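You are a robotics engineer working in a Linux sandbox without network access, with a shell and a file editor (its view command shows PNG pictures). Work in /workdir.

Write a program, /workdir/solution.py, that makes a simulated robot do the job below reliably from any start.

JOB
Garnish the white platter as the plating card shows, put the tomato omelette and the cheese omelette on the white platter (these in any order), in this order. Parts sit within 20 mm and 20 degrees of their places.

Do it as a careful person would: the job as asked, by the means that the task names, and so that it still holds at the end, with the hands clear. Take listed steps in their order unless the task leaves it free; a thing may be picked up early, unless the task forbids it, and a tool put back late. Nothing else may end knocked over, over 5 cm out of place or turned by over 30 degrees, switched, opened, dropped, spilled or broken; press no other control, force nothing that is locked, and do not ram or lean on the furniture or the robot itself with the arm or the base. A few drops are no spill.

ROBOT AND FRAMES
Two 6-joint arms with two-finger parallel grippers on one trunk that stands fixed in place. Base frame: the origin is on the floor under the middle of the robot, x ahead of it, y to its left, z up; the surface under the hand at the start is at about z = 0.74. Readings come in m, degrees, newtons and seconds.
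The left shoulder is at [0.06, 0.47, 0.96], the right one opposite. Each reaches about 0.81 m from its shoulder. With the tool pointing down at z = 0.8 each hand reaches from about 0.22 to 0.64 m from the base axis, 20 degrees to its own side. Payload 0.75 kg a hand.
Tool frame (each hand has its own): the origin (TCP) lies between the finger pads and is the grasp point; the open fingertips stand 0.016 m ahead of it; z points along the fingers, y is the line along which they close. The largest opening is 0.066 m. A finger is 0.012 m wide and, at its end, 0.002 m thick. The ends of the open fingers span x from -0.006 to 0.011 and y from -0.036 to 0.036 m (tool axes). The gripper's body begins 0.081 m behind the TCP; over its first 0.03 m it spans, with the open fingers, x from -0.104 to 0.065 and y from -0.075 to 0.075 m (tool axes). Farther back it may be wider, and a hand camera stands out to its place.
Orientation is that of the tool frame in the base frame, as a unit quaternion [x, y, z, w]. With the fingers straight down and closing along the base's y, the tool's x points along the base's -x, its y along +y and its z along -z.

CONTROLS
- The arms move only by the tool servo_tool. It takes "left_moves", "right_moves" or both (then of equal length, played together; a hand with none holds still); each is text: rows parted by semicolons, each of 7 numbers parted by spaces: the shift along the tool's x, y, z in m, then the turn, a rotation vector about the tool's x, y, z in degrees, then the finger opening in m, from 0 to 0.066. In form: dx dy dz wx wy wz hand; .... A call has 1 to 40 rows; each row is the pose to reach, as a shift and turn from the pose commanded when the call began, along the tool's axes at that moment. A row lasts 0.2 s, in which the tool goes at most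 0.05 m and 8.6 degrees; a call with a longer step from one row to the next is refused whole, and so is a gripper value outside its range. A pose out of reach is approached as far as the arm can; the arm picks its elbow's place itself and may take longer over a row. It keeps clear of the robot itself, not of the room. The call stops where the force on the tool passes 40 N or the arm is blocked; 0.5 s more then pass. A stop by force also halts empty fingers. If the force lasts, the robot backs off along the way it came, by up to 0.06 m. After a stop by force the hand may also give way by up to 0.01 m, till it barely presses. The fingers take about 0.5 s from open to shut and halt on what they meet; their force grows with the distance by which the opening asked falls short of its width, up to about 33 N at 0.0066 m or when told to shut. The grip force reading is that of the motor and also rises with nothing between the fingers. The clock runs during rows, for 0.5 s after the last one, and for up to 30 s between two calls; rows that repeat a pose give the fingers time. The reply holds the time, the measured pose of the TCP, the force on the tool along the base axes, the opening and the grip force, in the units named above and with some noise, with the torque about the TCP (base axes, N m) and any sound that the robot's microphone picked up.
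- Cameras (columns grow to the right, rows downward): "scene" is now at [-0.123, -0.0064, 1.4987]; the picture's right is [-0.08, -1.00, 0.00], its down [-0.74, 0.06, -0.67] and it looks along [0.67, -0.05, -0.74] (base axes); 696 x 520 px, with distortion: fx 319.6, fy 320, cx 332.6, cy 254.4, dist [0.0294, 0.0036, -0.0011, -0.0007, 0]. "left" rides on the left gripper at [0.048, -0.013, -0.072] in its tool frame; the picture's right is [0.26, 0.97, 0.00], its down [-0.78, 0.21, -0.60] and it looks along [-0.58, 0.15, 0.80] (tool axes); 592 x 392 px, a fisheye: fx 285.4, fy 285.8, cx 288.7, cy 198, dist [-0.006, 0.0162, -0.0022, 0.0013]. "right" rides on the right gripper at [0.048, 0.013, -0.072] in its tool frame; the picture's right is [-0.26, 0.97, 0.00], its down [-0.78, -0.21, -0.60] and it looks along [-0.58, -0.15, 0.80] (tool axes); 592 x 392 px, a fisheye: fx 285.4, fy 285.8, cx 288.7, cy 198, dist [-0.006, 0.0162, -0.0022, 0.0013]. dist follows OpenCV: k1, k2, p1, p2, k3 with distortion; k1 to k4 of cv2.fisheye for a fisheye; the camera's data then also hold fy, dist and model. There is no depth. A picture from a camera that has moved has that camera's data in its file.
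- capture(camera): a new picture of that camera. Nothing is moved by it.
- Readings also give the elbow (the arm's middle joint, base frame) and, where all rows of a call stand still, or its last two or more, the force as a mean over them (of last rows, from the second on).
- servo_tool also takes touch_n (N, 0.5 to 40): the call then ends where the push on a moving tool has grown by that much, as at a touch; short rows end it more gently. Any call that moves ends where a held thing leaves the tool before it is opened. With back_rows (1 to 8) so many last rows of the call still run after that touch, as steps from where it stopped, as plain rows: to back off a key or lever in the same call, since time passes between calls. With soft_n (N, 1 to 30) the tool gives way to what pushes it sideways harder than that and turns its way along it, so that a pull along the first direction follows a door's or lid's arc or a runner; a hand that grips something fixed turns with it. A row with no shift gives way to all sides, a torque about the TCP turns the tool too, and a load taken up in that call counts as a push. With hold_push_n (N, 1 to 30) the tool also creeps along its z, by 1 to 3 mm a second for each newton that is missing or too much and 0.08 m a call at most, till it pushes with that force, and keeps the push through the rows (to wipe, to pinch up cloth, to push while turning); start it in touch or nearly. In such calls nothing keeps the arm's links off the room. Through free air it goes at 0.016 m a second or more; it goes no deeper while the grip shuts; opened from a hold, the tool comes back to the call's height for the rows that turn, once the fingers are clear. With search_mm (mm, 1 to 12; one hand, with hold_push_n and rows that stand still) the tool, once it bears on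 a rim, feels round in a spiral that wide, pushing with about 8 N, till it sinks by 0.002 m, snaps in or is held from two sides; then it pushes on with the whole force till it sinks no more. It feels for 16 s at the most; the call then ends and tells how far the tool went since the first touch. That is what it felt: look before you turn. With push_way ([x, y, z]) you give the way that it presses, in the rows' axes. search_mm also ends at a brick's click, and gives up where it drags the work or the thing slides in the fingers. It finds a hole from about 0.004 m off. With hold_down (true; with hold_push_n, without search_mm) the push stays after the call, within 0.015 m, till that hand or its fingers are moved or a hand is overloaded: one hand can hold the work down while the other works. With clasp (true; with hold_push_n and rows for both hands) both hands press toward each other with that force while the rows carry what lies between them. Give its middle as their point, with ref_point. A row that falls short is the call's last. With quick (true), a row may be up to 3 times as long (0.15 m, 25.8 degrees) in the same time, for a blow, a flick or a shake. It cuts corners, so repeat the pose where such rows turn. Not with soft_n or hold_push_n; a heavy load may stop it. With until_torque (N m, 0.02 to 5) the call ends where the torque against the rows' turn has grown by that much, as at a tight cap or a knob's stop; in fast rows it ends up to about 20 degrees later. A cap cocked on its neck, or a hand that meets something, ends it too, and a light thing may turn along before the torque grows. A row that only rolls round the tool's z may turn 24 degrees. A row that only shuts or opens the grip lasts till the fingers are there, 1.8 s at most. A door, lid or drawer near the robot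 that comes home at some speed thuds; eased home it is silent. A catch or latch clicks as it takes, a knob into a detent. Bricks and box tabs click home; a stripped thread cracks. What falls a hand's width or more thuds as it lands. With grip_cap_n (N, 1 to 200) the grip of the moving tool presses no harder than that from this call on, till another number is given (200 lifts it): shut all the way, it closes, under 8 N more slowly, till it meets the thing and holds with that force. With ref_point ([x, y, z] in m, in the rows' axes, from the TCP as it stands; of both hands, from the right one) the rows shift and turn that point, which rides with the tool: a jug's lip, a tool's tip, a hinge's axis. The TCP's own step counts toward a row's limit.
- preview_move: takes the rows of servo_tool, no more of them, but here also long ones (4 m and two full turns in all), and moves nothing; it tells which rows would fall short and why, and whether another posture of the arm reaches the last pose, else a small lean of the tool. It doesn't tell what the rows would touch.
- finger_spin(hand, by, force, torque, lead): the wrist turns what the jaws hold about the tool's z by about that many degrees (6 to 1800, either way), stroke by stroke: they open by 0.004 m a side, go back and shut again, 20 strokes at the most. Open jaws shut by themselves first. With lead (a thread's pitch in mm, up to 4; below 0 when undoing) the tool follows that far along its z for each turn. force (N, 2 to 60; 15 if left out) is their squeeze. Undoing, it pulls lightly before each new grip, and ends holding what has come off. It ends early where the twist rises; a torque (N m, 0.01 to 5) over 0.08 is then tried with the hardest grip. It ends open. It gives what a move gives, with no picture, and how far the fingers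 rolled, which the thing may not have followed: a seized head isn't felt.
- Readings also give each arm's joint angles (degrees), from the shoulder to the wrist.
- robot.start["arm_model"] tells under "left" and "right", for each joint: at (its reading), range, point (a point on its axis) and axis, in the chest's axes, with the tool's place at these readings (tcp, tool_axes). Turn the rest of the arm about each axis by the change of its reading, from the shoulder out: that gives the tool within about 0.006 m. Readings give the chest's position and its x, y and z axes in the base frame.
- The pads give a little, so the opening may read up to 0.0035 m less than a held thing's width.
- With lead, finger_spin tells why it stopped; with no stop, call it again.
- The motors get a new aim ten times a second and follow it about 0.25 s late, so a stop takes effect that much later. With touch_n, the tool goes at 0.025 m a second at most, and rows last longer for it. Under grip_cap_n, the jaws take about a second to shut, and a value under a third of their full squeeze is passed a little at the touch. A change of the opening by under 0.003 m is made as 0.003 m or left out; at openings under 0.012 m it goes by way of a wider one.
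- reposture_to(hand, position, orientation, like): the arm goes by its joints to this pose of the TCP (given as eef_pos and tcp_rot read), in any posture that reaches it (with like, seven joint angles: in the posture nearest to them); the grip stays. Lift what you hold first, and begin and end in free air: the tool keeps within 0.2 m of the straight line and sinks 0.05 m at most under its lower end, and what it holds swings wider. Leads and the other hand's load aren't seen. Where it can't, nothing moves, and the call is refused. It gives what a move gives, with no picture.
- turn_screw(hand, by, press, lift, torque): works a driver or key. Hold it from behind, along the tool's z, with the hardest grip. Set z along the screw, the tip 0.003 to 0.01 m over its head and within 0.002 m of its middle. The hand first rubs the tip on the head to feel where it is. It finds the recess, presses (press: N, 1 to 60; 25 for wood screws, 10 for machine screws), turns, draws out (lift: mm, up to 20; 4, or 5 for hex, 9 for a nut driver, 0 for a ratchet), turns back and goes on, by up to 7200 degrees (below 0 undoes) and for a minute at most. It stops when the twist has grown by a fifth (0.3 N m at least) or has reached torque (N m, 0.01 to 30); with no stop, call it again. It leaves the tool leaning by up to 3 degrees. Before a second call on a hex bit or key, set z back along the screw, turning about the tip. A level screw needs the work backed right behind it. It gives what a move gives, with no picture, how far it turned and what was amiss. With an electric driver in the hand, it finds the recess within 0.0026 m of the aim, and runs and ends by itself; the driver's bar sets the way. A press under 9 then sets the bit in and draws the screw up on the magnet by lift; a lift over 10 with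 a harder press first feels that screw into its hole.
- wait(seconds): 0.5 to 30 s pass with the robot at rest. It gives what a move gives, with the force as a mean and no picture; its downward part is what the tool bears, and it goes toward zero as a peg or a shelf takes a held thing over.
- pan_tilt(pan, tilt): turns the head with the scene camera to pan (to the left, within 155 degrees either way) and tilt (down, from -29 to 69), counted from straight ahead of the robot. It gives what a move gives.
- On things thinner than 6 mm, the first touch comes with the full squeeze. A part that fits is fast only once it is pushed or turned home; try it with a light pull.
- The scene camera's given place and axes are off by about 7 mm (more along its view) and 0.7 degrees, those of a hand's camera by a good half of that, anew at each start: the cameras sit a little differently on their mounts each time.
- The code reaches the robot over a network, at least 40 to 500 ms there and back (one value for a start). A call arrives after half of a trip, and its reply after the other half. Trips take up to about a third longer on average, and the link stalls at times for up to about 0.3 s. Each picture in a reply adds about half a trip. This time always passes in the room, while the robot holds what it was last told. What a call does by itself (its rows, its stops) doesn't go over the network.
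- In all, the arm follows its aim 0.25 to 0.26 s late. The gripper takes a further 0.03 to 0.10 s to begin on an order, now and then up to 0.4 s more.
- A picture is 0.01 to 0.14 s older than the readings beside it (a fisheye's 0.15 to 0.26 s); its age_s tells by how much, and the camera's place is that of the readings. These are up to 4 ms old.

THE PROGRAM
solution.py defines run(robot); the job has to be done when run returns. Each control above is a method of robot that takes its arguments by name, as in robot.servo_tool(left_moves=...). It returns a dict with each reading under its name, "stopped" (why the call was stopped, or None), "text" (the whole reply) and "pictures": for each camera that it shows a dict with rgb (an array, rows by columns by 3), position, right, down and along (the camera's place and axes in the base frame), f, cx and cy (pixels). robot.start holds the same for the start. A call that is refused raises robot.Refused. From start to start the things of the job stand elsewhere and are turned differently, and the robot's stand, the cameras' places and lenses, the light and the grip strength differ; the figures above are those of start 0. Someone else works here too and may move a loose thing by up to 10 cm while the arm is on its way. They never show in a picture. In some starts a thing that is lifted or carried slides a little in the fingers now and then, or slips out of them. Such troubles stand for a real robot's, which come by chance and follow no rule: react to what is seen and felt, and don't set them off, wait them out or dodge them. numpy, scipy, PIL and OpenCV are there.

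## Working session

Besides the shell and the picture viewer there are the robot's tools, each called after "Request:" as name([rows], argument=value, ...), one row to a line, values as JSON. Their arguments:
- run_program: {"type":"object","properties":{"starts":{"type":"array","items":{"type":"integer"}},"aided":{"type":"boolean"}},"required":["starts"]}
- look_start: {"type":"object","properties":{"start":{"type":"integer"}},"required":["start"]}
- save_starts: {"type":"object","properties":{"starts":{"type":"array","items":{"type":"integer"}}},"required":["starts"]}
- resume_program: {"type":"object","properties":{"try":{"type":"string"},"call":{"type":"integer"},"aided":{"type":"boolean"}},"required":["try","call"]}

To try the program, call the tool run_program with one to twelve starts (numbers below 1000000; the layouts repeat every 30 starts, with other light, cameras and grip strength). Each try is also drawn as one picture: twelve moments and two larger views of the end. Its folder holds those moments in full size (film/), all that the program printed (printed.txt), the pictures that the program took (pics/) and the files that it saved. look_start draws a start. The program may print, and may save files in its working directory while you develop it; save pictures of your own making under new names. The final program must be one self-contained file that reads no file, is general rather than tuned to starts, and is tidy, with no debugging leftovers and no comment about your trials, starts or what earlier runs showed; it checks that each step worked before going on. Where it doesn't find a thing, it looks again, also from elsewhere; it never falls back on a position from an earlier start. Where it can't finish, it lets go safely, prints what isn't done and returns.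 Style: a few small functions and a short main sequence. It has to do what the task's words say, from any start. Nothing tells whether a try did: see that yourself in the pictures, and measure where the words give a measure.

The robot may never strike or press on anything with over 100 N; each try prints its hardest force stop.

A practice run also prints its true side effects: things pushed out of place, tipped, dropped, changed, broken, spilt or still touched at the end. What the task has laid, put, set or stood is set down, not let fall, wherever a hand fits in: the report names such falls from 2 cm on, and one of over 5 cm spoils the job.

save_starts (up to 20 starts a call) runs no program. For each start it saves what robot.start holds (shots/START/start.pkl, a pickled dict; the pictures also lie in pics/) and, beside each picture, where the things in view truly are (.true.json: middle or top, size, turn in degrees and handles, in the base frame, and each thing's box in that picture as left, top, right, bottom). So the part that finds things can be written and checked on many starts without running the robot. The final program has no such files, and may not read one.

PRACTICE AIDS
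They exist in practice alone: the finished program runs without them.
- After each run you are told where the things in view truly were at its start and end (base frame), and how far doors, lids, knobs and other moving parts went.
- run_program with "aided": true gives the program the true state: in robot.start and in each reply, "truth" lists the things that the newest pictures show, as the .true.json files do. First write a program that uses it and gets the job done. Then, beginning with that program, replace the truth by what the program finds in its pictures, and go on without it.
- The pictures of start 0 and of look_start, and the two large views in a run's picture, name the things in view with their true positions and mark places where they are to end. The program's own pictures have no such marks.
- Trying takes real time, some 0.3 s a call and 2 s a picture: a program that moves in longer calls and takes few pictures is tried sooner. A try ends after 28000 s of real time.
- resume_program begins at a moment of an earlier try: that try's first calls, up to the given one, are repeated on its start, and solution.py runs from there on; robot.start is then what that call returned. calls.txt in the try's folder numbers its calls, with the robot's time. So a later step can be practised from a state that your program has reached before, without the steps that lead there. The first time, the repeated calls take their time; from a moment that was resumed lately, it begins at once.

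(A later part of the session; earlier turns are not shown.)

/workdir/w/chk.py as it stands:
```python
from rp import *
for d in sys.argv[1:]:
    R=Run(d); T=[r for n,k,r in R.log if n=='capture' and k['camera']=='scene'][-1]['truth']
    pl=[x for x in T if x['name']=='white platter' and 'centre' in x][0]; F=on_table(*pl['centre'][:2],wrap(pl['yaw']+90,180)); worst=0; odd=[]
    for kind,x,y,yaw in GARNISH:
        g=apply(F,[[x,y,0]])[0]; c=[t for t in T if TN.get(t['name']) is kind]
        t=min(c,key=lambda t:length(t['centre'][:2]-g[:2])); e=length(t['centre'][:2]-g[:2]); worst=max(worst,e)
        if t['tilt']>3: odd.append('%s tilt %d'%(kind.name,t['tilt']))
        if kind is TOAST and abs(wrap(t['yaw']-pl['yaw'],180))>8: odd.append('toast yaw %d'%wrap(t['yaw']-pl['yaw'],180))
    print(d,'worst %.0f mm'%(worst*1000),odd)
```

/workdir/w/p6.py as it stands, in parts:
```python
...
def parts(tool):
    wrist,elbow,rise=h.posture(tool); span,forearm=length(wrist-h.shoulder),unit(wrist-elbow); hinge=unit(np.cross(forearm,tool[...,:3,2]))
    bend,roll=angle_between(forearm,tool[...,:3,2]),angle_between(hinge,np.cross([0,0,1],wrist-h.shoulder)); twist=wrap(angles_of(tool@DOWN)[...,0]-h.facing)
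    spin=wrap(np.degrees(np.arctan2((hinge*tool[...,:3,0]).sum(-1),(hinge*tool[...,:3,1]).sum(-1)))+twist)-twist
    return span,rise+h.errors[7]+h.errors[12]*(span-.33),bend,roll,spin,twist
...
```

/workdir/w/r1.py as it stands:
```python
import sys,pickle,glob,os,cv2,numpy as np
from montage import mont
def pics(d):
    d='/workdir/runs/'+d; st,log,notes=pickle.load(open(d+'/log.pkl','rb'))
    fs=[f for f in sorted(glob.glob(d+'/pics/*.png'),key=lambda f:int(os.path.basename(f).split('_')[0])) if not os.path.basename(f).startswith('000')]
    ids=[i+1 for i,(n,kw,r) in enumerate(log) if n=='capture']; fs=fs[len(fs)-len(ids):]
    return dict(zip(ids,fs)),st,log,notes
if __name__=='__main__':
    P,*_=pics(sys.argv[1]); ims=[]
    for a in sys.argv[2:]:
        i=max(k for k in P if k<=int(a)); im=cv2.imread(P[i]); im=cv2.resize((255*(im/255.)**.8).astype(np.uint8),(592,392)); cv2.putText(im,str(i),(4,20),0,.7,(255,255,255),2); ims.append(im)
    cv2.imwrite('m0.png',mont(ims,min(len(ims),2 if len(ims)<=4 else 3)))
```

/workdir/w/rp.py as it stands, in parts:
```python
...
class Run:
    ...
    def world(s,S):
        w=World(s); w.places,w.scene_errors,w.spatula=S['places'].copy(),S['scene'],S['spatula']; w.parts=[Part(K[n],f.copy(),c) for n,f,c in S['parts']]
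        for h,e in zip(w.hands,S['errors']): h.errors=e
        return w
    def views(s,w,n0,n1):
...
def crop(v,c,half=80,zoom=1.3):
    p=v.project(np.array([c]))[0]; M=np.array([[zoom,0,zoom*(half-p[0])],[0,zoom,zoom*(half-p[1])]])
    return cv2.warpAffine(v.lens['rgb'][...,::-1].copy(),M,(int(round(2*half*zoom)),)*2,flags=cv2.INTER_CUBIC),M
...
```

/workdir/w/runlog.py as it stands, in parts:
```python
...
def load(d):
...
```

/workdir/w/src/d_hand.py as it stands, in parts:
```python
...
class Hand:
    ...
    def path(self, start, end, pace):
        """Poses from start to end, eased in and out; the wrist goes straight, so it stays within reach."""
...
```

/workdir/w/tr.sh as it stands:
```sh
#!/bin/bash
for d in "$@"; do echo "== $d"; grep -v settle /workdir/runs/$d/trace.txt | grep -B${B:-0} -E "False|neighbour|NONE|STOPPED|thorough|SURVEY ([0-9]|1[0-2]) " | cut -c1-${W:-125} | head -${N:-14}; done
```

Request:
run_program(starts=[75,105,135,83,85,174,239,111,113,115], aided=true)

```text
start 75: the program ran to its end; ended at 882 s after 520 calls; force stops 0; side effects: none; picture: runs/025_start75/film.png
truly, at the start (base frame, m): white platter middle [0.41, -0.051, 0.748], turned -93.0 degrees; tomato slice middle [0.345, -0.336, 0.758], turned 119.0 degrees; tomato slice middle [0.273, -0.364, 0.746], turned -175.0 degrees; tomato slice middle [0.309, -0.476, 0.758], turned 0.0 degrees; tomato slice middle [0.424, -0.28, 0.758], turned 103.0 degrees; grilled mushroom middle [0.39, -0.497, 0.75], turned -103.0 degrees; grilled mushroom middle [0.571, -0.507, 0.75], turned 169.0 degrees; grilled mushroom middle [0.442, -0.52, 0.75], turned 83.0 degrees; toast triangle middle [0.682, -0.366, 0.747], turned -76.0 degrees; toast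 triangle middle [0.504, -0.338, 0.759], turned -160.0 degrees; blue relish pot middle [0.603, -0.383, 0.765], turned 134.0 degrees; parsley tuft middle [0.631, -0.482, 0.751], turned 74.0 degrees; tomato omelette middle [0.455, 0.296, 0.787]; white platter top [0.41, -0.051, 0.746], turned -93.0 degrees; cheese omelette middle [0.455, 0.193, 0.788]; green garnish board middle [0.455, -0.375, 0.746], turned -90.0 degrees
truly, at the end (base frame, m): white platter middle [0.41, -0.051, 0.748], turned -93.0 degrees; tomato slice middle [0.442, 0.06, 0.752], turned 173.0 degrees; tomato slice middle [0.392, 0.063, 0.752], turned -152.0 degrees; tomato slice middle [0.343, 0.066, 0.752], turned -33.0 degrees; tomato slice middle [0.491, 0.057, 0.752], turned 170.0 degrees; grilled mushroom middle [0.418, -0.168, 0.756], turned 174.0 degrees; grilled mushroom middle [0.323, -0.165, 0.756], turned 106.0 degrees; grilled mushroom middle [0.372, -0.166, 0.756], turned 56.0 degrees; toast triangle middle [0.486, -0.096, 0.753], turned 87.0 degrees; toast triangle middle [0.492, -0.016, 0.753], turned 86.0 degrees; blue relish pot middle [0.475, -0.167, 0.759], turned 131.0 degrees; parsley tuft middle [0.327, -0.047, 0.757], turned 120.0 degrees; tomato omelette middle [0.411, -0.006, 0.757]; white platter top [0.41, -0.051, 0.746], turned -93.0 degrees; cheese omelette middle [0.4, -0.084, 0.758]; stoneware mixing bowl middle [0.42, 0.65, 0.945], turned 90.0 degrees
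truly, parts that move: omelette iron lid turns from 0 (shut) to 104 (open) degrees: 104 at the start, 104 to 104 on the way, 104 at the end
The platter is ready.
calls 520 {'survey': 3, 'pick_up': 14, 'put_down': 14} 651s 350 MB

start 105: the program ran to its end; ended at 886 s after 523 calls; force stops 0; side effects: none; picture: runs/025_start105/film.png
truly, at the start (base frame, m): white platter middle [0.411, -0.051, 0.748], turned -93.0 degrees; tomato slice middle [0.345, -0.336, 0.758], turned 119.0 degrees; tomato slice middle [0.273, -0.364, 0.746], turned -175.0 degrees; tomato slice middle [0.309, -0.476, 0.758], turned 0.0 degrees; tomato slice middle [0.424, -0.28, 0.758], turned 103.0 degrees; grilled mushroom middle [0.39, -0.497, 0.75], turned -103.0 degrees; grilled mushroom middle [0.571, -0.507, 0.75], turned 169.0 degrees; grilled mushroom middle [0.442, -0.52, 0.75], turned 83.0 degrees; toast triangle middle [0.683, -0.366, 0.747], turned -76.0 degrees; toast triangle middle [0.504, -0.338, 0.759], turned -160.0 degrees; blue relish pot middle [0.603, -0.383, 0.765], turned 134.0 degrees; parsley tuft middle [0.631, -0.482, 0.751], turned 74.0 degrees; tomato omelette middle [0.455, 0.297, 0.787]; white platter top [0.411, -0.051, 0.746], turned -93.0 degrees; cheese omelette middle [0.455, 0.193, 0.788]; omelette iron lid middle [0.559, 0.245, 0.876], turned to 104.0 degrees (shut 0.0, open 104.0)
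truly, at the end (base frame, m): white platter middle [0.411, -0.051, 0.748], turned -93.0 degrees; tomato slice middle [0.445, 0.063, 0.752], turned 93.0 degrees; tomato slice middle [0.394, 0.064, 0.752], turned -150.0 degrees; tomato slice middle [0.344, 0.067, 0.752], turned -24.0 degrees; tomato slice middle [0.493, 0.059, 0.752], turned 170.0 degrees; grilled mushroom middle [0.421, -0.168, 0.756], turned -166.0 degrees; grilled mushroom middle [0.324, -0.164, 0.756], turned 107.0 degrees; grilled mushroom middle [0.373, -0.165, 0.756], turned 66.0 degrees; toast triangle middle [0.489, -0.097, 0.753], turned 86.0 degrees; toast triangle middle [0.492, -0.015, 0.753], turned 85.0 degrees; blue relish pot middle [0.476, -0.168, 0.759], turned 132.0 degrees; parsley tuft middle [0.327, -0.047, 0.757], turned 120.0 degrees; tomato omelette middle [0.413, -0.007, 0.757]; white platter top [0.411, -0.051, 0.746], turned -93.0 degrees; cheese omelette middle [0.401, -0.082, 0.758]; stoneware mixing bowl middle [0.42, 0.65, 0.945], turned 90.0 degrees
truly, parts that move: omelette iron lid turns from 0 (shut) to 104 (open) degrees: 104 at the start, 104 to 104 on the way, 104 at the end
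The platter is ready.
calls 523 {'survey': 3, 'pick_up': 14, 'put_down': 14} 664s 342 MB

start 135: the program ran to its end; ended at 953 s after 531 calls; force stops 0; side effects: none; picture: runs/025_start135/film.png
truly, at the start (base frame, m): white platter middle [0.41, -0.051, 0.748], turned -93.0 degrees; tomato slice middle [0.345, -0.336, 0.758], turned 119.0 degrees; tomato slice middle [0.273, -0.364, 0.746], turned -175.0 degrees; tomato slice middle [0.309, -0.476, 0.758], turned 0.0 degrees; tomato slice middle [0.424, -0.28, 0.758], turned 103.0 degrees; grilled mushroom middle [0.39, -0.497, 0.75], turned -103.0 degrees; grilled mushroom middle [0.571, -0.507, 0.75], turned 169.0 degrees; grilled mushroom middle [0.442, -0.52, 0.75], turned 83.0 degrees; toast triangle middle [0.682, -0.366, 0.747], turned -76.0 degrees; toast triangle middle [0.504, -0.338, 0.759], turned -160.0 degrees; blue relish pot middle [0.603, -0.383, 0.765], turned 134.0 degrees; parsley tuft middle [0.631, -0.482, 0.751], turned 74.0 degrees; tomato omelette middle [0.455, 0.296, 0.787]; white platter top [0.41, -0.051, 0.746], turned -93.0 degrees; cheese omelette middle [0.455, 0.193, 0.788]; omelette iron lid middle [0.559, 0.245, 0.876], turned to 104.0 degrees (shut 0.0, open 104.0)
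truly, at the end (base frame, m): white platter middle [0.41, -0.051, 0.748], turned -93.0 degrees; tomato slice middle [0.443, 0.062, 0.752], turned 93.0 degrees; tomato slice middle [0.393, 0.062, 0.752], turned -153.0 degrees; tomato slice middle [0.344, 0.067, 0.752], turned -28.0 degrees; tomato slice middle [0.491, 0.058, 0.752], turned 162.0 degrees; grilled mushroom middle [0.417, -0.169, 0.756], turned -173.0 degrees; grilled mushroom middle [0.325, -0.163, 0.756], turned 133.0 degrees; grilled mushroom middle [0.372, -0.166, 0.756], turned 62.0 degrees; toast triangle middle [0.488, -0.096, 0.753], turned 86.0 degrees; toast triangle middle [0.493, -0.016, 0.753], turned 86.0 degrees; blue relish pot middle [0.474, -0.167, 0.759], turned 143.0 degrees; parsley tuft middle [0.326, -0.047, 0.757], turned 101.0 degrees; tomato omelette middle [0.41, -0.005, 0.757]; white platter top [0.41, -0.051, 0.746], turned -93.0 degrees; cheese omelette middle [0.4, -0.084, 0.757]; stoneware mixing bowl middle [0.42, 0.65, 0.945], turned 90.0 degrees
truly, parts that move: omelette iron lid turns from 0 (shut) to 104 (open) degrees: 104 at the start, 104 to 104 on the way, 104 at the end
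The platter is ready.
calls 531 {'survey': 3, 'pick_up': 14, 'put_down': 14} 699s 358 MB

start 83: the program ran to its end; ended at 812 s after 503 calls; force stops 0; side effects: none; picture: runs/025_start83/film.png
truly, at the start (base frame, m): white platter middle [0.418, -0.07, 0.748], turned -90.0 degrees; tomato slice middle [0.314, -0.293, 0.758], turned 54.0 degrees; tomato slice middle [0.498, -0.551, 0.746], turned -118.0 degrees; tomato slice middle [0.299, -0.41, 0.758], turned -125.0 degrees; tomato slice middle [0.555, -0.323, 0.758], turned 2.0 degrees; grilled mushroom middle [0.413, -0.525, 0.75], turned 129.0 degrees; grilled mushroom middle [0.373, -0.42, 0.762], turned -102.0 degrees; grilled mushroom middle [0.306, -0.498, 0.75], turned -7.0 degrees; toast triangle middle [0.576, -0.52, 0.747], turned -102.0 degrees; toast triangle middle [0.596, -0.204, 0.751], turned -104.0 degrees; blue relish pot middle [0.656, -0.356, 0.753], turned 64.0 degrees; parsley tuft middle [0.612, -0.441, 0.763], turned -16.0 degrees; tomato omelette middle [0.455, 0.296, 0.787]; white platter top [0.418, -0.07, 0.746], turned -90.0 degrees; cheese omelette middle [0.455, 0.193, 0.788]; green garnish board middle [0.455, -0.375, 0.746], turned -90.0 degrees
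truly, at the end (base frame, m): white platter middle [0.417, -0.07, 0.748], turned -90.0 degrees; tomato slice middle [0.444, 0.044, 0.752], turned 107.0 degrees; tomato slice middle [0.341, 0.042, 0.752], turned -118.0 degrees; tomato slice middle [0.393, 0.044, 0.752], turned -165.0 degrees; tomato slice middle [0.492, 0.045, 0.752], turned -6.0 degrees; grilled mushroom middle [0.342, -0.185, 0.756], turned 125.0 degrees; grilled mushroom middle [0.436, -0.186, 0.756], turned -103.0 degrees; grilled mushroom middle [0.386, -0.187, 0.756], turned -40.0 degrees; toast triangle middle [0.498, -0.109, 0.753], turned 90.0 degrees; toast triangle middle [0.497, -0.03, 0.753], turned 89.0 degrees; blue relish pot middle [0.491, -0.181, 0.759], turned 66.0 degrees; parsley tuft middle [0.333, -0.073, 0.757], turned -27.0 degrees; tomato omelette middle [0.414, -0.023, 0.757]; white platter top [0.417, -0.07, 0.746], turned -90.0 degrees; cheese omelette middle [0.41, -0.103, 0.757]; stoneware mixing bowl middle [0.42, 0.65, 0.945], turned 90.0 degrees
truly, parts that move: omelette iron lid turns from 0 (shut) to 104 (open) degrees: 104 at the start, 104 to 104 on the way, 104 at the end
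The platter is ready.
calls 503 {'survey': 3, 'pick_up': 13, 'put_down': 13} 608s 320 MB

start 85: the program ran to its end; ended at 790 s after 480 calls; force stops 0; side effects: none; picture: runs/025_start85/film.png
truly, at the start (base frame, m): white platter middle [0.402, -0.046, 0.748], turned -88.0 degrees; tomato slice middle [0.406, -0.308, 0.758], turned -126.0 degrees; tomato slice middle [0.463, -0.409, 0.758], turned 60.0 degrees; tomato slice middle [0.433, -0.54, 0.746], turned 130.0 degrees; tomato slice middle [0.34, -0.431, 0.758], turned 167.0 degrees; grilled mushroom middle [0.271, -0.347, 0.75], turned 83.0 degrees; grilled mushroom middle [0.547, -0.514, 0.75], turned -59.0 degrees; grilled mushroom middle [0.331, -0.509, 0.75], turned -77.0 degrees; toast triangle middle [0.476, -0.304, 0.759], turned -87.0 degrees; toast triangle middle [0.549, -0.377, 0.759], turned -17.0 degrees; blue relish pot middle [0.651, -0.419, 0.753], turned 1.0 degrees; parsley tuft middle [0.656, -0.361, 0.751], turned 96.0 degrees; tomato omelette middle [0.455, 0.296, 0.787]; white platter top [0.402, -0.046, 0.746], turned -88.0 degrees; cheese omelette middle [0.455, 0.193, 0.788]; omelette iron lid middle [0.559, 0.245, 0.876], turned to 104.0 degrees (shut 0.0, open 104.0)
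truly, at the end (base frame, m): white platter middle [0.402, -0.046, 0.748], turned -88.0 degrees; tomato slice middle [0.474, 0.068, 0.752], turned -152.0 degrees; tomato slice middle [0.425, 0.068, 0.752], turned 45.0 degrees; tomato slice middle [0.324, 0.065, 0.752], turned 133.0 degrees; tomato slice middle [0.374, 0.066, 0.752], turned 134.0 degrees; grilled mushroom middle [0.422, -0.162, 0.756], turned 104.0 degrees; grilled mushroom middle [0.328, -0.165, 0.756], turned -100.0 degrees; grilled mushroom middle [0.375, -0.163, 0.756], turned -119.0 degrees; toast triangle middle [0.478, -0.005, 0.753], turned 91.0 degrees; toast triangle middle [0.481, -0.085, 0.753], turned 91.0 degrees; blue relish pot middle [0.476, -0.157, 0.759], turned -1.0 degrees; parsley tuft middle [0.316, -0.048, 0.757], turned 85.0 degrees; tomato omelette middle [0.4, -0.002, 0.757]; white platter top [0.402, -0.046, 0.746], turned -88.0 degrees; cheese omelette middle [0.395, -0.08, 0.758]; stoneware mixing bowl middle [0.42, 0.65, 0.945], turned 90.0 degrees
truly, parts that move: omelette iron lid turns from 0 (shut) to 104 (open) degrees: 104 at the start, 104 to 104 on the way, 104 at the end
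The platter is ready.
calls 480 {'survey': 3, 'pick_up': 13, 'put_down': 13} 579s 315 MB

start 174: the program ran to its end; ended at 1435 s after 828 calls; force stops 0; side effects: none; picture: runs/025_start174/film.png
truly, at the start (base frame, m): white platter middle [0.502, -0.06, 0.748], turned -86.0 degrees; tomato slice middle [0.527, -0.303, 0.758], turned 65.0 degrees; tomato slice middle [0.473, -0.445, 0.758], turned 129.0 degrees; tomato slice middle [0.401, -0.445, 0.758], turned 13.0 degrees; tomato slice middle [0.619, -0.297, 0.758], turned 38.0 degrees; grilled mushroom middle [0.426, -0.241, 0.753], turned -1.0 degrees; grilled mushroom middle [0.421, -0.531, 0.75], turned 160.0 degrees; grilled mushroom middle [0.409, -0.333, 0.762], turned 55.0 degrees; toast triangle middle [0.497, -0.53, 0.747], turned 111.0 degrees; toast triangle middle [0.623, -0.376, 0.759], turned 171.0 degrees; blue relish pot middle [0.658, -0.51, 0.753], turned 96.0 degrees; parsley tuft middle [0.741, -0.457, 0.751], turned -166.0 degrees; tomato omelette middle [0.555, 0.296, 0.787]; white platter top [0.502, -0.06, 0.746], turned -86.0 degrees; cheese omelette middle [0.555, 0.193, 0.788]; green garnish board middle [0.555, -0.375, 0.746], turned -90.0 degrees
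truly, at the end (base frame, m): white platter middle [0.498, -0.057, 0.748], turned -86.0 degrees; tomato slice middle [0.518, 0.06, 0.752], turned 33.0 degrees; tomato slice middle [0.469, 0.057, 0.752], turned 120.0 degrees; tomato slice middle [0.417, 0.052, 0.752], turned 9.0 degrees; tomato slice middle [0.568, 0.062, 0.752], turned 27.0 degrees; grilled mushroom middle [0.521, -0.171, 0.756], turned 4.0 degrees; grilled mushroom middle [0.43, -0.176, 0.756], turned 170.0 degrees; grilled mushroom middle [0.475, -0.175, 0.756], turned 69.0 degrees; toast triangle middle [0.583, -0.091, 0.753], turned 93.0 degrees; toast triangle middle [0.576, -0.011, 0.753], turned 89.0 degrees; blue relish pot middle [0.581, -0.163, 0.759], turned 89.0 degrees; parsley tuft middle [0.417, -0.06, 0.757], turned -148.0 degrees; tomato omelette middle [0.555, 0.296, 0.787]; white platter top [0.498, -0.057, 0.746], turned -86.0 degrees; cheese omelette middle [0.484, -0.018, 0.757]; stoneware mixing bowl middle [0.52, 0.65, 0.945], turned 90.0 degrees
truly, parts that move: omelette iron lid turns from 0 (shut) to 104 (open) degrees: 104 at the start, 104 to 104 on the way, 104 at the end
Stopped: too many attempts have failed
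Not in place: omelette
calls 828 {'survey': 10, 'pick_up': 15, 'put_down': 14} 1031s 297 MB

start 239: the program ran to its end; ended at 1338 s after 752 calls; force stops 0; side effects: none; picture: runs/025_start239/film.png
truly, at the start (base frame, m): white platter middle [0.457, -0.055, 0.748], turned -94.0 degrees; tomato slice middle [0.332, -0.414, 0.753], turned 4.0 degrees; tomato slice middle [0.422, -0.373, 0.758], turned 133.0 degrees; tomato slice middle [0.386, -0.484, 0.756], turned -68.0 degrees; tomato slice middle [0.614, -0.543, 0.746], turned 104.0 degrees; grilled mushroom middle [0.64, -0.146, 0.762], turned -91.0 degrees; grilled mushroom middle [0.537, -0.238, 0.752], turned 171.0 degrees; grilled mushroom middle [0.531, -0.497, 0.75], turned -163.0 degrees; toast triangle middle [0.549, -0.328, 0.759], turned -169.0 degrees; toast triangle middle [0.701, -0.416, 0.747], turned 86.0 degrees; blue relish pot middle [0.578, -0.43, 0.765], turned 176.0 degrees; parsley tuft middle [0.648, -0.299, 0.763], turned -70.0 degrees; tomato omelette middle [0.505, 0.297, 0.787]; white platter top [0.457, -0.055, 0.746], turned -94.0 degrees; cheese omelette middle [0.505, 0.193, 0.788]; omelette iron lid middle [0.609, 0.245, 0.876], turned to 104.0 degrees (shut 0.0, open 104.0)
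truly, at the end (base frame, m): white platter middle [0.457, -0.054, 0.748], turned -94.0 degrees; tomato slice middle [0.488, 0.055, 0.752], turned -68.0 degrees; tomato slice middle [0.539, 0.054, 0.752], turned -139.0 degrees; tomato slice middle [0.441, 0.059, 0.752], turned 42.0 degrees; tomato slice middle [0.389, 0.061, 0.752], turned 118.0 degrees; grilled mushroom middle [0.417, -0.171, 0.756], turned -142.0 degrees; grilled mushroom middle [0.464, -0.174, 0.756], turned 93.0 degrees; grilled mushroom middle [0.368, -0.17, 0.756], turned 133.0 degrees; toast triangle middle [0.538, -0.021, 0.753], turned 85.0 degrees; toast triangle middle [0.534, -0.1, 0.753], turned 87.0 degrees; blue relish pot middle [0.522, -0.171, 0.759], turned 172.0 degrees; parsley tuft middle [0.371, -0.049, 0.76], turned 66.0 degrees; tomato omelette middle [0.459, -0.009, 0.757]; white platter top [0.457, -0.054, 0.746], turned -94.0 degrees; cheese omelette middle [0.445, -0.085, 0.757]; stoneware mixing bowl middle [0.47, 0.65, 0.945], turned 90.0 degrees
truly, parts that move: omelette iron lid turns from 0 (shut) to 104 (open) degrees: 104 at the start, 104 to 104 on the way, 104 at the end
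The platter is ready.
calls 752 {'survey': 6, 'pick_up': 17, 'put_down': 15} 917s 357 MB

start 111: the program ran to its end; ended at 1092 s after 530 calls; force stops 0; side effects: none; picture: runs/025_start111/film.png
truly, at the start (base frame, m): white platter middle [0.407, -0.08, 0.748], turned -90.0 degrees; tomato slice middle [0.498, -0.29, 0.758], turned -24.0 degrees; tomato slice middle [0.28, -0.386, 0.753], turned 154.0 degrees; tomato slice middle [0.475, -0.569, 0.746], turned 71.0 degrees; tomato slice middle [0.564, -0.528, 0.746], turned 68.0 degrees; grilled mushroom middle [0.414, -0.343, 0.762], turned -11.0 degrees; grilled mushroom middle [0.483, -0.458, 0.762], turned -62.0 degrees; grilled mushroom middle [0.411, -0.524, 0.75], turned 68.0 degrees; toast triangle middle [0.318, -0.484, 0.754], turned -143.0 degrees; toast triangle middle [0.588, -0.296, 0.759], turned 105.0 degrees; blue relish pot middle [0.67, -0.418, 0.753], turned -103.0 degrees; parsley tuft middle [0.573, -0.195, 0.757], turned 29.0 degrees; tomato omelette middle [0.455, 0.296, 0.787]; white platter top [0.407, -0.08, 0.746], turned -90.0 degrees; cheese omelette middle [0.455, 0.193, 0.788]; green garnish board middle [0.454, -0.372, 0.746], turned -91.0 degrees
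truly, at the end (base frame, m): white platter middle [0.407, -0.08, 0.748], turned -90.0 degrees; tomato slice middle [0.482, 0.034, 0.752], turned -28.0 degrees; tomato slice middle [0.43, 0.033, 0.752], turned -161.0 degrees; tomato slice middle [0.33, 0.032, 0.752], turned 104.0 degrees; tomato slice middle [0.379, 0.031, 0.752], turned 67.0 degrees; grilled mushroom middle [0.425, -0.197, 0.756], turned -7.0 degrees; grilled mushroom middle [0.377, -0.196, 0.756], turned -60.0 degrees; grilled mushroom middle [0.326, -0.199, 0.756], turned 66.0 degrees; toast triangle middle [0.486, -0.122, 0.753], turned 90.0 degrees; toast triangle middle [0.485, -0.041, 0.753], turned 90.0 degrees; blue relish pot middle [0.478, -0.192, 0.759], turned -93.0 degrees; parsley tuft middle [0.321, -0.084, 0.757], turned -11.0 degrees; tomato omelette middle [0.406, -0.038, 0.757]; white platter top [0.407, -0.08, 0.746], turned -90.0 degrees; cheese omelette middle [0.399, -0.115, 0.758]; stoneware mixing bowl middle [0.42, 0.65, 0.945], turned 90.0 degrees
truly, parts that move: omelette iron lid turns from 0 (shut) to 104 (open) degrees: 104 at the start, 104 to 104 on the way, 104 at the end
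The platter is ready.
calls 530 {'survey': 3, 'pick_up': 14, 'put_down': 14} 724s 336 MB

start 113: the program ran to its end; ended at 1033 s after 501 calls; force stops 0; side effects: none; picture: runs/025_start113/film.png
truly, at the start (base frame, m): white platter middle [0.418, -0.07, 0.748], turned -90.0 degrees; tomato slice middle [0.314, -0.293, 0.758], turned 54.0 degrees; tomato slice middle [0.498, -0.551, 0.746], turned -118.0 degrees; tomato slice middle [0.299, -0.41, 0.758], turned -125.0 degrees; tomato slice middle [0.555, -0.323, 0.758], turned 2.0 degrees; grilled mushroom middle [0.413, -0.525, 0.75], turned 129.0 degrees; grilled mushroom middle [0.373, -0.42, 0.762], turned -102.0 degrees; grilled mushroom middle [0.306, -0.498, 0.75], turned -7.0 degrees; toast triangle middle [0.576, -0.52, 0.747], turned -102.0 degrees; toast triangle middle [0.596, -0.204, 0.751], turned -104.0 degrees; blue relish pot middle [0.656, -0.356, 0.753], turned 64.0 degrees; parsley tuft middle [0.612, -0.441, 0.763], turned -16.0 degrees; tomato omelette middle [0.455, 0.296, 0.787]; white platter top [0.418, -0.07, 0.746], turned -90.0 degrees; cheese omelette middle [0.455, 0.193, 0.788]; green garnish board middle [0.455, -0.375, 0.746], turned -90.0 degrees
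truly, at the end (base frame, m): white platter middle [0.418, -0.07, 0.748], turned -90.0 degrees; tomato slice middle [0.444, 0.045, 0.752], turned 105.0 degrees; tomato slice middle [0.342, 0.043, 0.752], turned -124.0 degrees; tomato slice middle [0.394, 0.045, 0.752], turned -169.0 degrees; tomato slice middle [0.492, 0.045, 0.752], turned 0.0 degrees; grilled mushroom middle [0.341, -0.186, 0.756], turned 144.0 degrees; grilled mushroom middle [0.435, -0.186, 0.756], turned -104.0 degrees; grilled mushroom middle [0.388, -0.186, 0.756], turned -41.0 degrees; toast triangle middle [0.498, -0.111, 0.753], turned 90.0 degrees; toast triangle middle [0.497, -0.031, 0.753], turned 89.0 degrees; blue relish pot middle [0.489, -0.181, 0.759], turned 63.0 degrees; parsley tuft middle [0.332, -0.07, 0.757], turned -31.0 degrees; tomato omelette middle [0.414, -0.023, 0.757]; white platter top [0.418, -0.07, 0.746], turned -90.0 degrees; cheese omelette middle [0.407, -0.103, 0.757]; green garnish board middle [0.455, -0.375, 0.746], turned -90.0 degrees
truly, parts that move: omelette iron lid turns from 0 (shut) to 104 (open) degrees: 104 at the start, 104 to 104 on the way, 104 at the end
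The platter is ready.
calls 501 {'survey': 3, 'pick_up': 13, 'put_down': 13} 689s 345 MB

start 115: the program ran to its end; ended at 930 s after 521 calls; force stops 0; side effects: none; picture: runs/025_start115/film.png
truly, at the start (base frame, m): white platter middle [0.402, -0.046, 0.748], turned -88.0 degrees; tomato slice middle [0.406, -0.308, 0.758], turned -126.0 degrees; tomato slice middle [0.463, -0.409, 0.758], turned 60.0 degrees; tomato slice middle [0.433, -0.54, 0.746], turned 130.0 degrees; tomato slice middle [0.34, -0.431, 0.758], turned 167.0 degrees; grilled mushroom middle [0.271, -0.347, 0.75], turned 83.0 degrees; grilled mushroom middle [0.547, -0.514, 0.75], turned -59.0 degrees; grilled mushroom middle [0.331, -0.509, 0.75], turned -77.0 degrees; toast triangle middle [0.476, -0.304, 0.759], turned -87.0 degrees; toast triangle middle [0.549, -0.377, 0.759], turned -17.0 degrees; blue relish pot middle [0.651, -0.419, 0.753], turned 1.0 degrees; parsley tuft middle [0.656, -0.361, 0.751], turned 96.0 degrees; tomato omelette middle [0.455, 0.296, 0.787]; white platter top [0.402, -0.046, 0.746], turned -88.0 degrees; cheese omelette middle [0.455, 0.193, 0.788]; green garnish board middle [0.455, -0.375, 0.746], turned -90.0 degrees
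truly, at the end (base frame, m): white platter middle [0.402, -0.046, 0.748], turned -88.0 degrees; tomato slice middle [0.474, 0.072, 0.752], turned -56.0 degrees; tomato slice middle [0.422, 0.067, 0.752], turned 68.0 degrees; tomato slice middle [0.322, 0.063, 0.752], turned 136.0 degrees; tomato slice middle [0.374, 0.066, 0.752], turned 140.0 degrees; grilled mushroom middle [0.42, -0.163, 0.756], turned 117.0 degrees; grilled mushroom middle [0.328, -0.165, 0.756], turned -91.0 degrees; grilled mushroom middle [0.374, -0.163, 0.756], turned -136.0 degrees; toast triangle middle [0.481, -0.003, 0.753], turned 91.0 degrees; toast triangle middle [0.482, -0.086, 0.753], turned 91.0 degrees; blue relish pot middle [0.475, -0.156, 0.759], turned -1.0 degrees; parsley tuft middle [0.318, -0.049, 0.757], turned 84.0 degrees; tomato omelette middle [0.399, -0.001, 0.757]; white platter top [0.402, -0.046, 0.746], turned -88.0 degrees; cheese omelette middle [0.392, -0.078, 0.758]; stoneware mixing bowl middle [0.42, 0.65, 0.945], turned 90.0 degrees
truly, parts that move: omelette iron lid turns from 0 (shut) to 104 (open) degrees: 104 at the start, 104 to 104 on the way, 104 at the end
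The platter is ready.
calls 521 {'survey': 3, 'pick_up': 13, 'put_down': 13} 645s 323 MB
```

```bash
cd /workdir/w; python chk.py 025_start{75,105,135,83,85,174,239,111,113,115}; N=8 ./tr.sh 025_start{75,105,135,83,85,111,113,115};  grep -v settle ../runs/025_start174/trace.txt | cut -c1-150 | grep -v hover | sed -n '17,200p' | grep -v "inspect.*True" | cut -c1-140
```

```text
025_start75 worst 3 mm []
025_start105 worst 4 mm []
025_start135 worst 3 mm []
025_start83 worst 4 mm []
025_start85 worst 4 mm []
025_start174 worst 5 mm []
025_start239 worst 5 mm ['parsley tuft tilt 132']
025_start111 worst 4 mm []
025_start113 worst 2 mm []
025_start115 worst 3 mm []
== 025_start75
== 025_start105
== 025_start135
== 025_start83
== 025_start85
== 025_start111
  84   put False
== 025_start113
== 025_start115
 143   plan r c2.2 pick [ 558 -413  773] [42 32  0] o63 | place [33 32  0] o53 goal [471  50 752] t0 y33
 156   pick True open 38.6 width 43.2
 165   put True
 173   plan r c1.2 pick [ 399 -447  772] [53 16  0] o63 | place [48 16  0] o53 goal [421  47 752] t0 y48
 182   pick True open 37.4 width 43.2
 191   put True
 199   plan r c9.1 pick [ 626 -379  770] [-9  0  0] o58 | place [-57   0   0] o48 goal [494 -92 753] t0 y-56
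 211   pick True open 37.8 width 38.5
 220   put True
 224   plan r c7.7 pick [495 -99 766] [108  24   0] o59 | place [81 34 -7] o49 goal [581 -17 753] t0 y-86
 234   pick True open 40.6 width 39.8
 245   put True
 253   plan r c5.8 pick [ 494 -530  759] [111   8   0] o58 | place [94 16 -8] o48 goal [585 -97 753] t0 y-86
 264   pick True open 37.8 width 38.5
 275   put True
 283   plan r c0.1 pick [ 659 -511  772] [26 16  0] o66 | place [18 16  0] o60 goal [ 580 -169  760] t0 y18
 294   pick True open 49.3 width 50.0
 303   put True
 313   plan r c15.7 pick [ 427 -238  762] [ 78 -36   4] o53 | place [93 52  0] o43 goal [490 -22 756] t0 y93
 321   pick True open 31.5 width 33.6
 330   put True
 336   plan r c1.8 pick [495 -36 766] [32 16  0] o53 | place [48 16  0] o43 goal [ 525 -177  756] t0 y48
 348   pick True open 31.4 width 33.6
 356   put True
 368   plan r c1.5 pick [ 411 -335  770] [20  0  0] o53 | place [33  0  0] o43 goal [ 478 -180  756] t0 y33
 378   pick True open 30.6 width 33.6
 385   put True
 397   plan r c1.8 pick [ 422 -531  758] [23  0  0] o53 | place [33  0  0] o43 goal [ 431 -183  756] t0 y33
 409   pick True open 31.7 width 33.6
 414   put True
 424   plan r c2.3 pick [ 736 -459  761] [ 1 32  0] o51 | place [18 32  0] o41 goal [417 -66 757] t0 y18
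 440   pick True open 33.3 width 31.0
 449   put True
 491 SURVEY 13 [ 0.5046 -0.0606  3.8077] rel0.69 par0.79 tom0.80 tom0.69 tom0.67 tom0.63 ome0.81 ome0.77 toa0.94 toa0.79 mus0.81 mus0.84 mus
 496   plan l c5.5 pick [560 193 807] [-35  16   0] o57 | place [-103   16    8] o58 goal [492 -21 759] t0 y78
 513   pick True open 25.1 width 48.9
 522   put True
 526   plan thorough NONE
 526   plan NONE
 564 SURVEY 13 [ 0.4986 -0.0598  3.8866] rel0.78 par0.88 tom0.78 tom0.64 tom0.61 tom0.69 ome0.72 ome0.62 toa0.91 toa0.76 mus0.88 mus0.83 mus
 569   plan thorough NONE
 569   plan NONE
 607 SURVEY 13 [ 0.4993 -0.0585  3.9339] rel0.84 par0.84 tom0.76 tom0.77 tom0.69 tom0.71 ome0.67 ome0.59 toa0.89 toa0.77 mus0.81 mus0.80 mus
 612   plan thorough NONE
 612   plan NONE
 650 SURVEY 13 [ 0.5013 -0.0583  3.8515] rel0.74 par0.86 tom0.89 tom0.76 tom0.77 tom0.71 ome0.78 ome0.64 toa0.94 toa0.82 mus0.85 mus0.86 mus
 655   plan thorough NONE
 655   plan NONE
 693 SURVEY 13 [ 0.5006 -0.0586  3.7957] rel0.81 par0.83 tom0.77 tom0.72 tom0.73 tom0.70 ome0.74 ome0.63 toa0.91 toa0.81 mus0.87 mus0.77 mus
 698   plan thorough NONE
 698   plan NONE
 736 SURVEY 13 [ 0.4996 -0.0589  3.9178] rel0.80 par0.88 tom0.89 tom0.85 tom0.78 tom0.78 ome0.68 ome0.61 toa0.93 toa0.88 mus0.81 mus0.80 mus
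 741   plan thorough NONE
 741   plan NONE
 779 SURVEY 13 [ 0.5014 -0.0591  3.7074] rel0.68 par0.83 tom0.82 tom0.81 tom0.78 tom0.58 ome0.79 ome0.66 toa0.92 toa0.82 mus0.83 mus0.82 mus
 784   plan thorough NONE
 784   plan NONE
 822 SURVEY 13 [ 0.5001 -0.0592  3.6472] rel0.75 par0.86 tom0.83 tom0.80 tom0.75 tom0.67 ome0.64 ome0.61 toa0.96 toa0.75 mus0.79 mus0.80 mus
 827   plan thorough NONE
 827   plan NONE
```

```bash
cd /workdir/w; grep -v settle ../runs/025_start239/trace.txt | cut -c1-150 | grep -v hover | sed -n '22,200p' | cut -c1-140 | head -62
```

```text
 138 inspect toast triangle True 1.03 [ 546 -333  759] t0 y10
 138   plan r c4.3 pick [ 553 -332  770] [ 10 -16   0] o58 | place [-95 -24   0] o48 goal [541 -26 753] t0 y-94
 144   pick True open 37.8 width 38.5
 155   put True
 159 inspect toast triangle True 1.00 [540 -26 751] t0 y-94
 163 inspect toast triangle True 0.89 [ 697 -423  746] t0 y-95
 163   plan r c7.9 pick [ 695 -436  760] [55 24  0] o56 | place [55 24  0] o54 goal [ 535 -106  753] t0 y-94
 177   pick True open 48.9 width 44.5
 177   STOPPED stopped in row 12 (right hand): the held thing left the tool; the commanded pose is now the measured one
 181   put False
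 185 inspect toast triangle False 0.89 [ 697 -423  746] t0 y-95
 231 SURVEY 13 [ 0.4562 -0.0586 -4.5146] rel0.86 par0.58 tom0.79 tom0.78 tom0.72 tom0.67 ome0.64 ome0.67 toa0.98 toa0.79 mus0.83 mus0.77 mus
 235 inspect toast triangle True 0.99 [ 610 -261  755] t17 y-105
 235   plan r c3.3 pick [ 607 -259  767] [ 80   7 -13] o58 | place [85 16  0] o48 goal [ 533 -105  753] t0 y-94
 251   pick True open 39.0 width 38.5
 262   put True
 266 inspect toast triangle True 1.01 [ 534 -104  751] t0 y-94
 270 inspect relish pot True 1.20 [ 573 -434  766] t0 y5
 270   plan r c0.0 pick [ 576 -433  782] [20  8  0] o66 | place [25  8  0] o60 goal [ 518 -176  760] t0 y25
 287   pick False open 65.7 width 50.0
 325 SURVEY 13 [ 0.458  -0.0588 -4.4303] rel0.90 par0.64 tom0.76 tom0.77 tom0.79 tom0.76 ome0.74 ome0.77 toa0.84 toa0.79 mus0.83 mus0.75 mus
 329 inspect relish pot True 1.22 [ 597 -340  765] t0 y-4
 329   plan r c0.0 pick [ 600 -339  781] [26  8  0] o66 | place [26  8  0] o60 goal [ 520 -176  760] t0 y25
 345   pick True open 49.1 width 50.0
 356   put True
 360 inspect relish pot True 1.14 [ 522 -176  758] t0 y26
 366 inspect mushroom True 0.92 [ 537 -242  750] t148 y1
 366   plan r c24.7 pick [ 536 -235  761] [ 89 -29  -6] o53 | place [-19  54   0] o43 goal [446 -88 756] t0 y-19
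 382   pick True open 30.6 width 33.6
 397   put True
 403 inspect mushroom True 0.90 [428 -82 754] t0 y-20
 403   plan r c1.9 pick [431 -80 765] [25  0  0] o53 | place [26  0  0] o43 goal [ 464 -177  756] t0 y25
 417   pick True open 31.2 width 33.6
 428   put True
 434 inspect mushroom True 0.83 [ 465 -178  755] t0 y30
 440 inspect mushroom True 0.89 [ 641 -152  760] t0 y2
 440   plan r c3.3 pick [ 639 -155  769] [62 32  0] o53 | place [11 24  0] o43 goal [ 418 -173  756] t0 y10
 456   pick True open 31.2 width 33.6
 467   put True
 473 inspect mushroom True 0.88 [ 417 -174  754] t0 y8
 479 inspect mushroom True 0.82 [ 526 -501  751] t0 y-4
 479   plan r c2.1 pick [ 526 -501  760] [85 16  0] o53 | place [26  8  0] o43 goal [ 371 -169  756] t0 y25
 495   pick True open 30.7 width 33.6
 504   put True
 510 inspect mushroom True 0.86 [ 368 -172  755] t0 y23
 514 inspect parsley tuft True 0.59 [ 623 -217  757] t0 y0
 514   plan r c0.3 pick [ 624 -216  767] [31 16  0] o51 | place [11 16  0] o41 goal [373 -52 757] t0 y10
 526   STOPPED stopped in row 5 (right hand): the held thing left the tool; the commanded pose is now the measured one
 528   pick False open 0.0 width 31.0
 566 SURVEY 13 [ 0.4571 -0.0591 -4.4647] rel0.66 par0.74 tom0.80 tom0.76 tom0.72 tom0.70 ome0.73 ome0.67 toa0.79 toa0.81 mus0.82 mus0.78 mus
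 570 inspect parsley tuft True 0.64 [ 619 -221  751] t0 y0
 570   plan r c0.3 pick [ 619 -221  761] [31 16  0] o51 | place [11 16  0] o41 goal [372 -52 757] t0 y10
 584   pick True open 27.9 width 31.0
 589   put True
 593 inspect parsley tuft True 0.76 [372 -52 759] t0 y10
 631 SURVEY 13 [ 0.456  -0.0593 -4.5154] rel0.70 par0.70 tom0.81 tom0.79 tom0.75 tom0.68 ome0.65 ome0.69 toa0.83 toa0.79 mus0.77 mus0.76 mus
 636 inspect omelette True 0.80 [508 186 788] t0 y144
 636   plan l c2.6 pick [507 187 808] [-36  16   0] o57 | place [-60  24   0] o58 goal [446 -91 759] t0 y120
 654   pick True open 23.1 width 48.9
 663   put True
 673 inspect omelette True 0.81 [443 -90 758] t0 y119
 679 inspect omelette True 0.77 [509 290 788] t0 y34
```

```bash
cd /workdir/w; grep -E "omelette|plan l" ../runs/018_start84/trace.txt | tail -8 | cut -c1-150; cat > q1.py <<'E'
from rp import *
import glob,os
for d in sorted(glob.glob('/workdir/runs/0*/log.pkl')):
    d=os.path.basename(os.path.dirname(d))
    if int(d[:3])<10: continue
    st,log,notes=__import__('pickle').load(open('/workdir/runs/'+d+'/log.pkl','rb')); last=None; out=[]
    for i,(n,k,r) in enumerate(log):
        if n=='capture':
            for t in r.get('truth') or []:
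                if t['name']=='parsley tuft' and (last is None or abs(t['tilt']-last)>10): last=t['tilt']; out.append((i+1,round(t['tilt']),t['centre']))
    if any(o[1]>15 for o in out): print(d,out)
print([t for t in r.get('truth') or st['truth'] if 'parsley' in t['name']] or [t for t in st['truth'] if 'parsley' in t['name']])
E
python q1.py
```

```text
 413 inspect omelette True 0.83 [559 191 787] t0 y144
 413   plan l c4.6 pick [556 193 806] [-35  24   0] o57 | place [-51  40   0] o58 goal [498 -95 759] t0 y128
 448 inspect omelette True 0.76 [498 -96 758] t0 y128
 453 inspect omelette True 0.83 [558 295 787] t0 y36
 453   plan l c2.8 pick [555 293 806] [37 24  0] o57 | place [-51  24   0] o58 goal [499 -16 759] t0 y-51
 477 inspect omelette True 0.73 [502 -18 758] t0 y-52
013_start65 [(4, 35, [0.608, -0.382, 0.757]), (338, 0, [0.331, -0.064, 0.757])]
014_start64 [(4, 180, [0.666, -0.396, 0.751])]
018_start73 [(4, 46, [0.413, -0.261, 0.757]), (354, 0, [0.333, -0.067, 0.757])]
018_start76 [(4, 180, [0.63, -0.158, 0.751])]
023_start77 [(4, 34, [0.626, -0.383, 0.757]), (190, 0, [0.638, -0.326, 0.751])]
023_start81 [(4, 39, [0.573, -0.195, 0.757]), (461, 0, [0.327, -0.084, 0.757])]
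025_start111 [(4, 39, [0.573, -0.195, 0.757]), (370, 0, [0.321, -0.084, 0.757])]
025_start239 [(4, 0, [0.648, -0.299, 0.763]), (183, 132, [0.622, -0.208, 0.754])]
[{'name': 'parsley tuft', 'centre': [0.316, -0.048, 0.757], 'size': [0.035, 0.033, 0.022], 'yaw': 85.0, 'tilt': 0, 'foot_top_z': [0.746, 0.768]}]
```

```bash
cd /workdir/w; cat > q2.py <<'E'
from rp import *
ims=[]
for d in ('014_start64','018_start76','025_start239','025_start83','025_start85','025_start75'):
    R=Run(d); ns=[n for n in R.notes if n[0]=='inspect' and n[4]['parts'][n[5]][0]=='parsley tuft']
    row=[]
    for n in (ns[0],ns[-1]):
        w=R.world(n[4]); p=w.parts[n[5]]
        for v in R.views(w,n[1],n[2])[:2]:
            im,M=crop(v,p.centre,48,150/48/1.5); im=(255*(im/255.)**.55).astype(np.uint8); cv2.putText(im,d[-6:],(2,14),0,.45,(255,0,0),1); row.append(im)
    ims.append(np.hstack(row))
cv2.imwrite('m0.png',np.vstack([np.hstack([ims[i],ims[i+3]]) for i in range(3)]))
E
python q2.py
```

```text
(no output)
```

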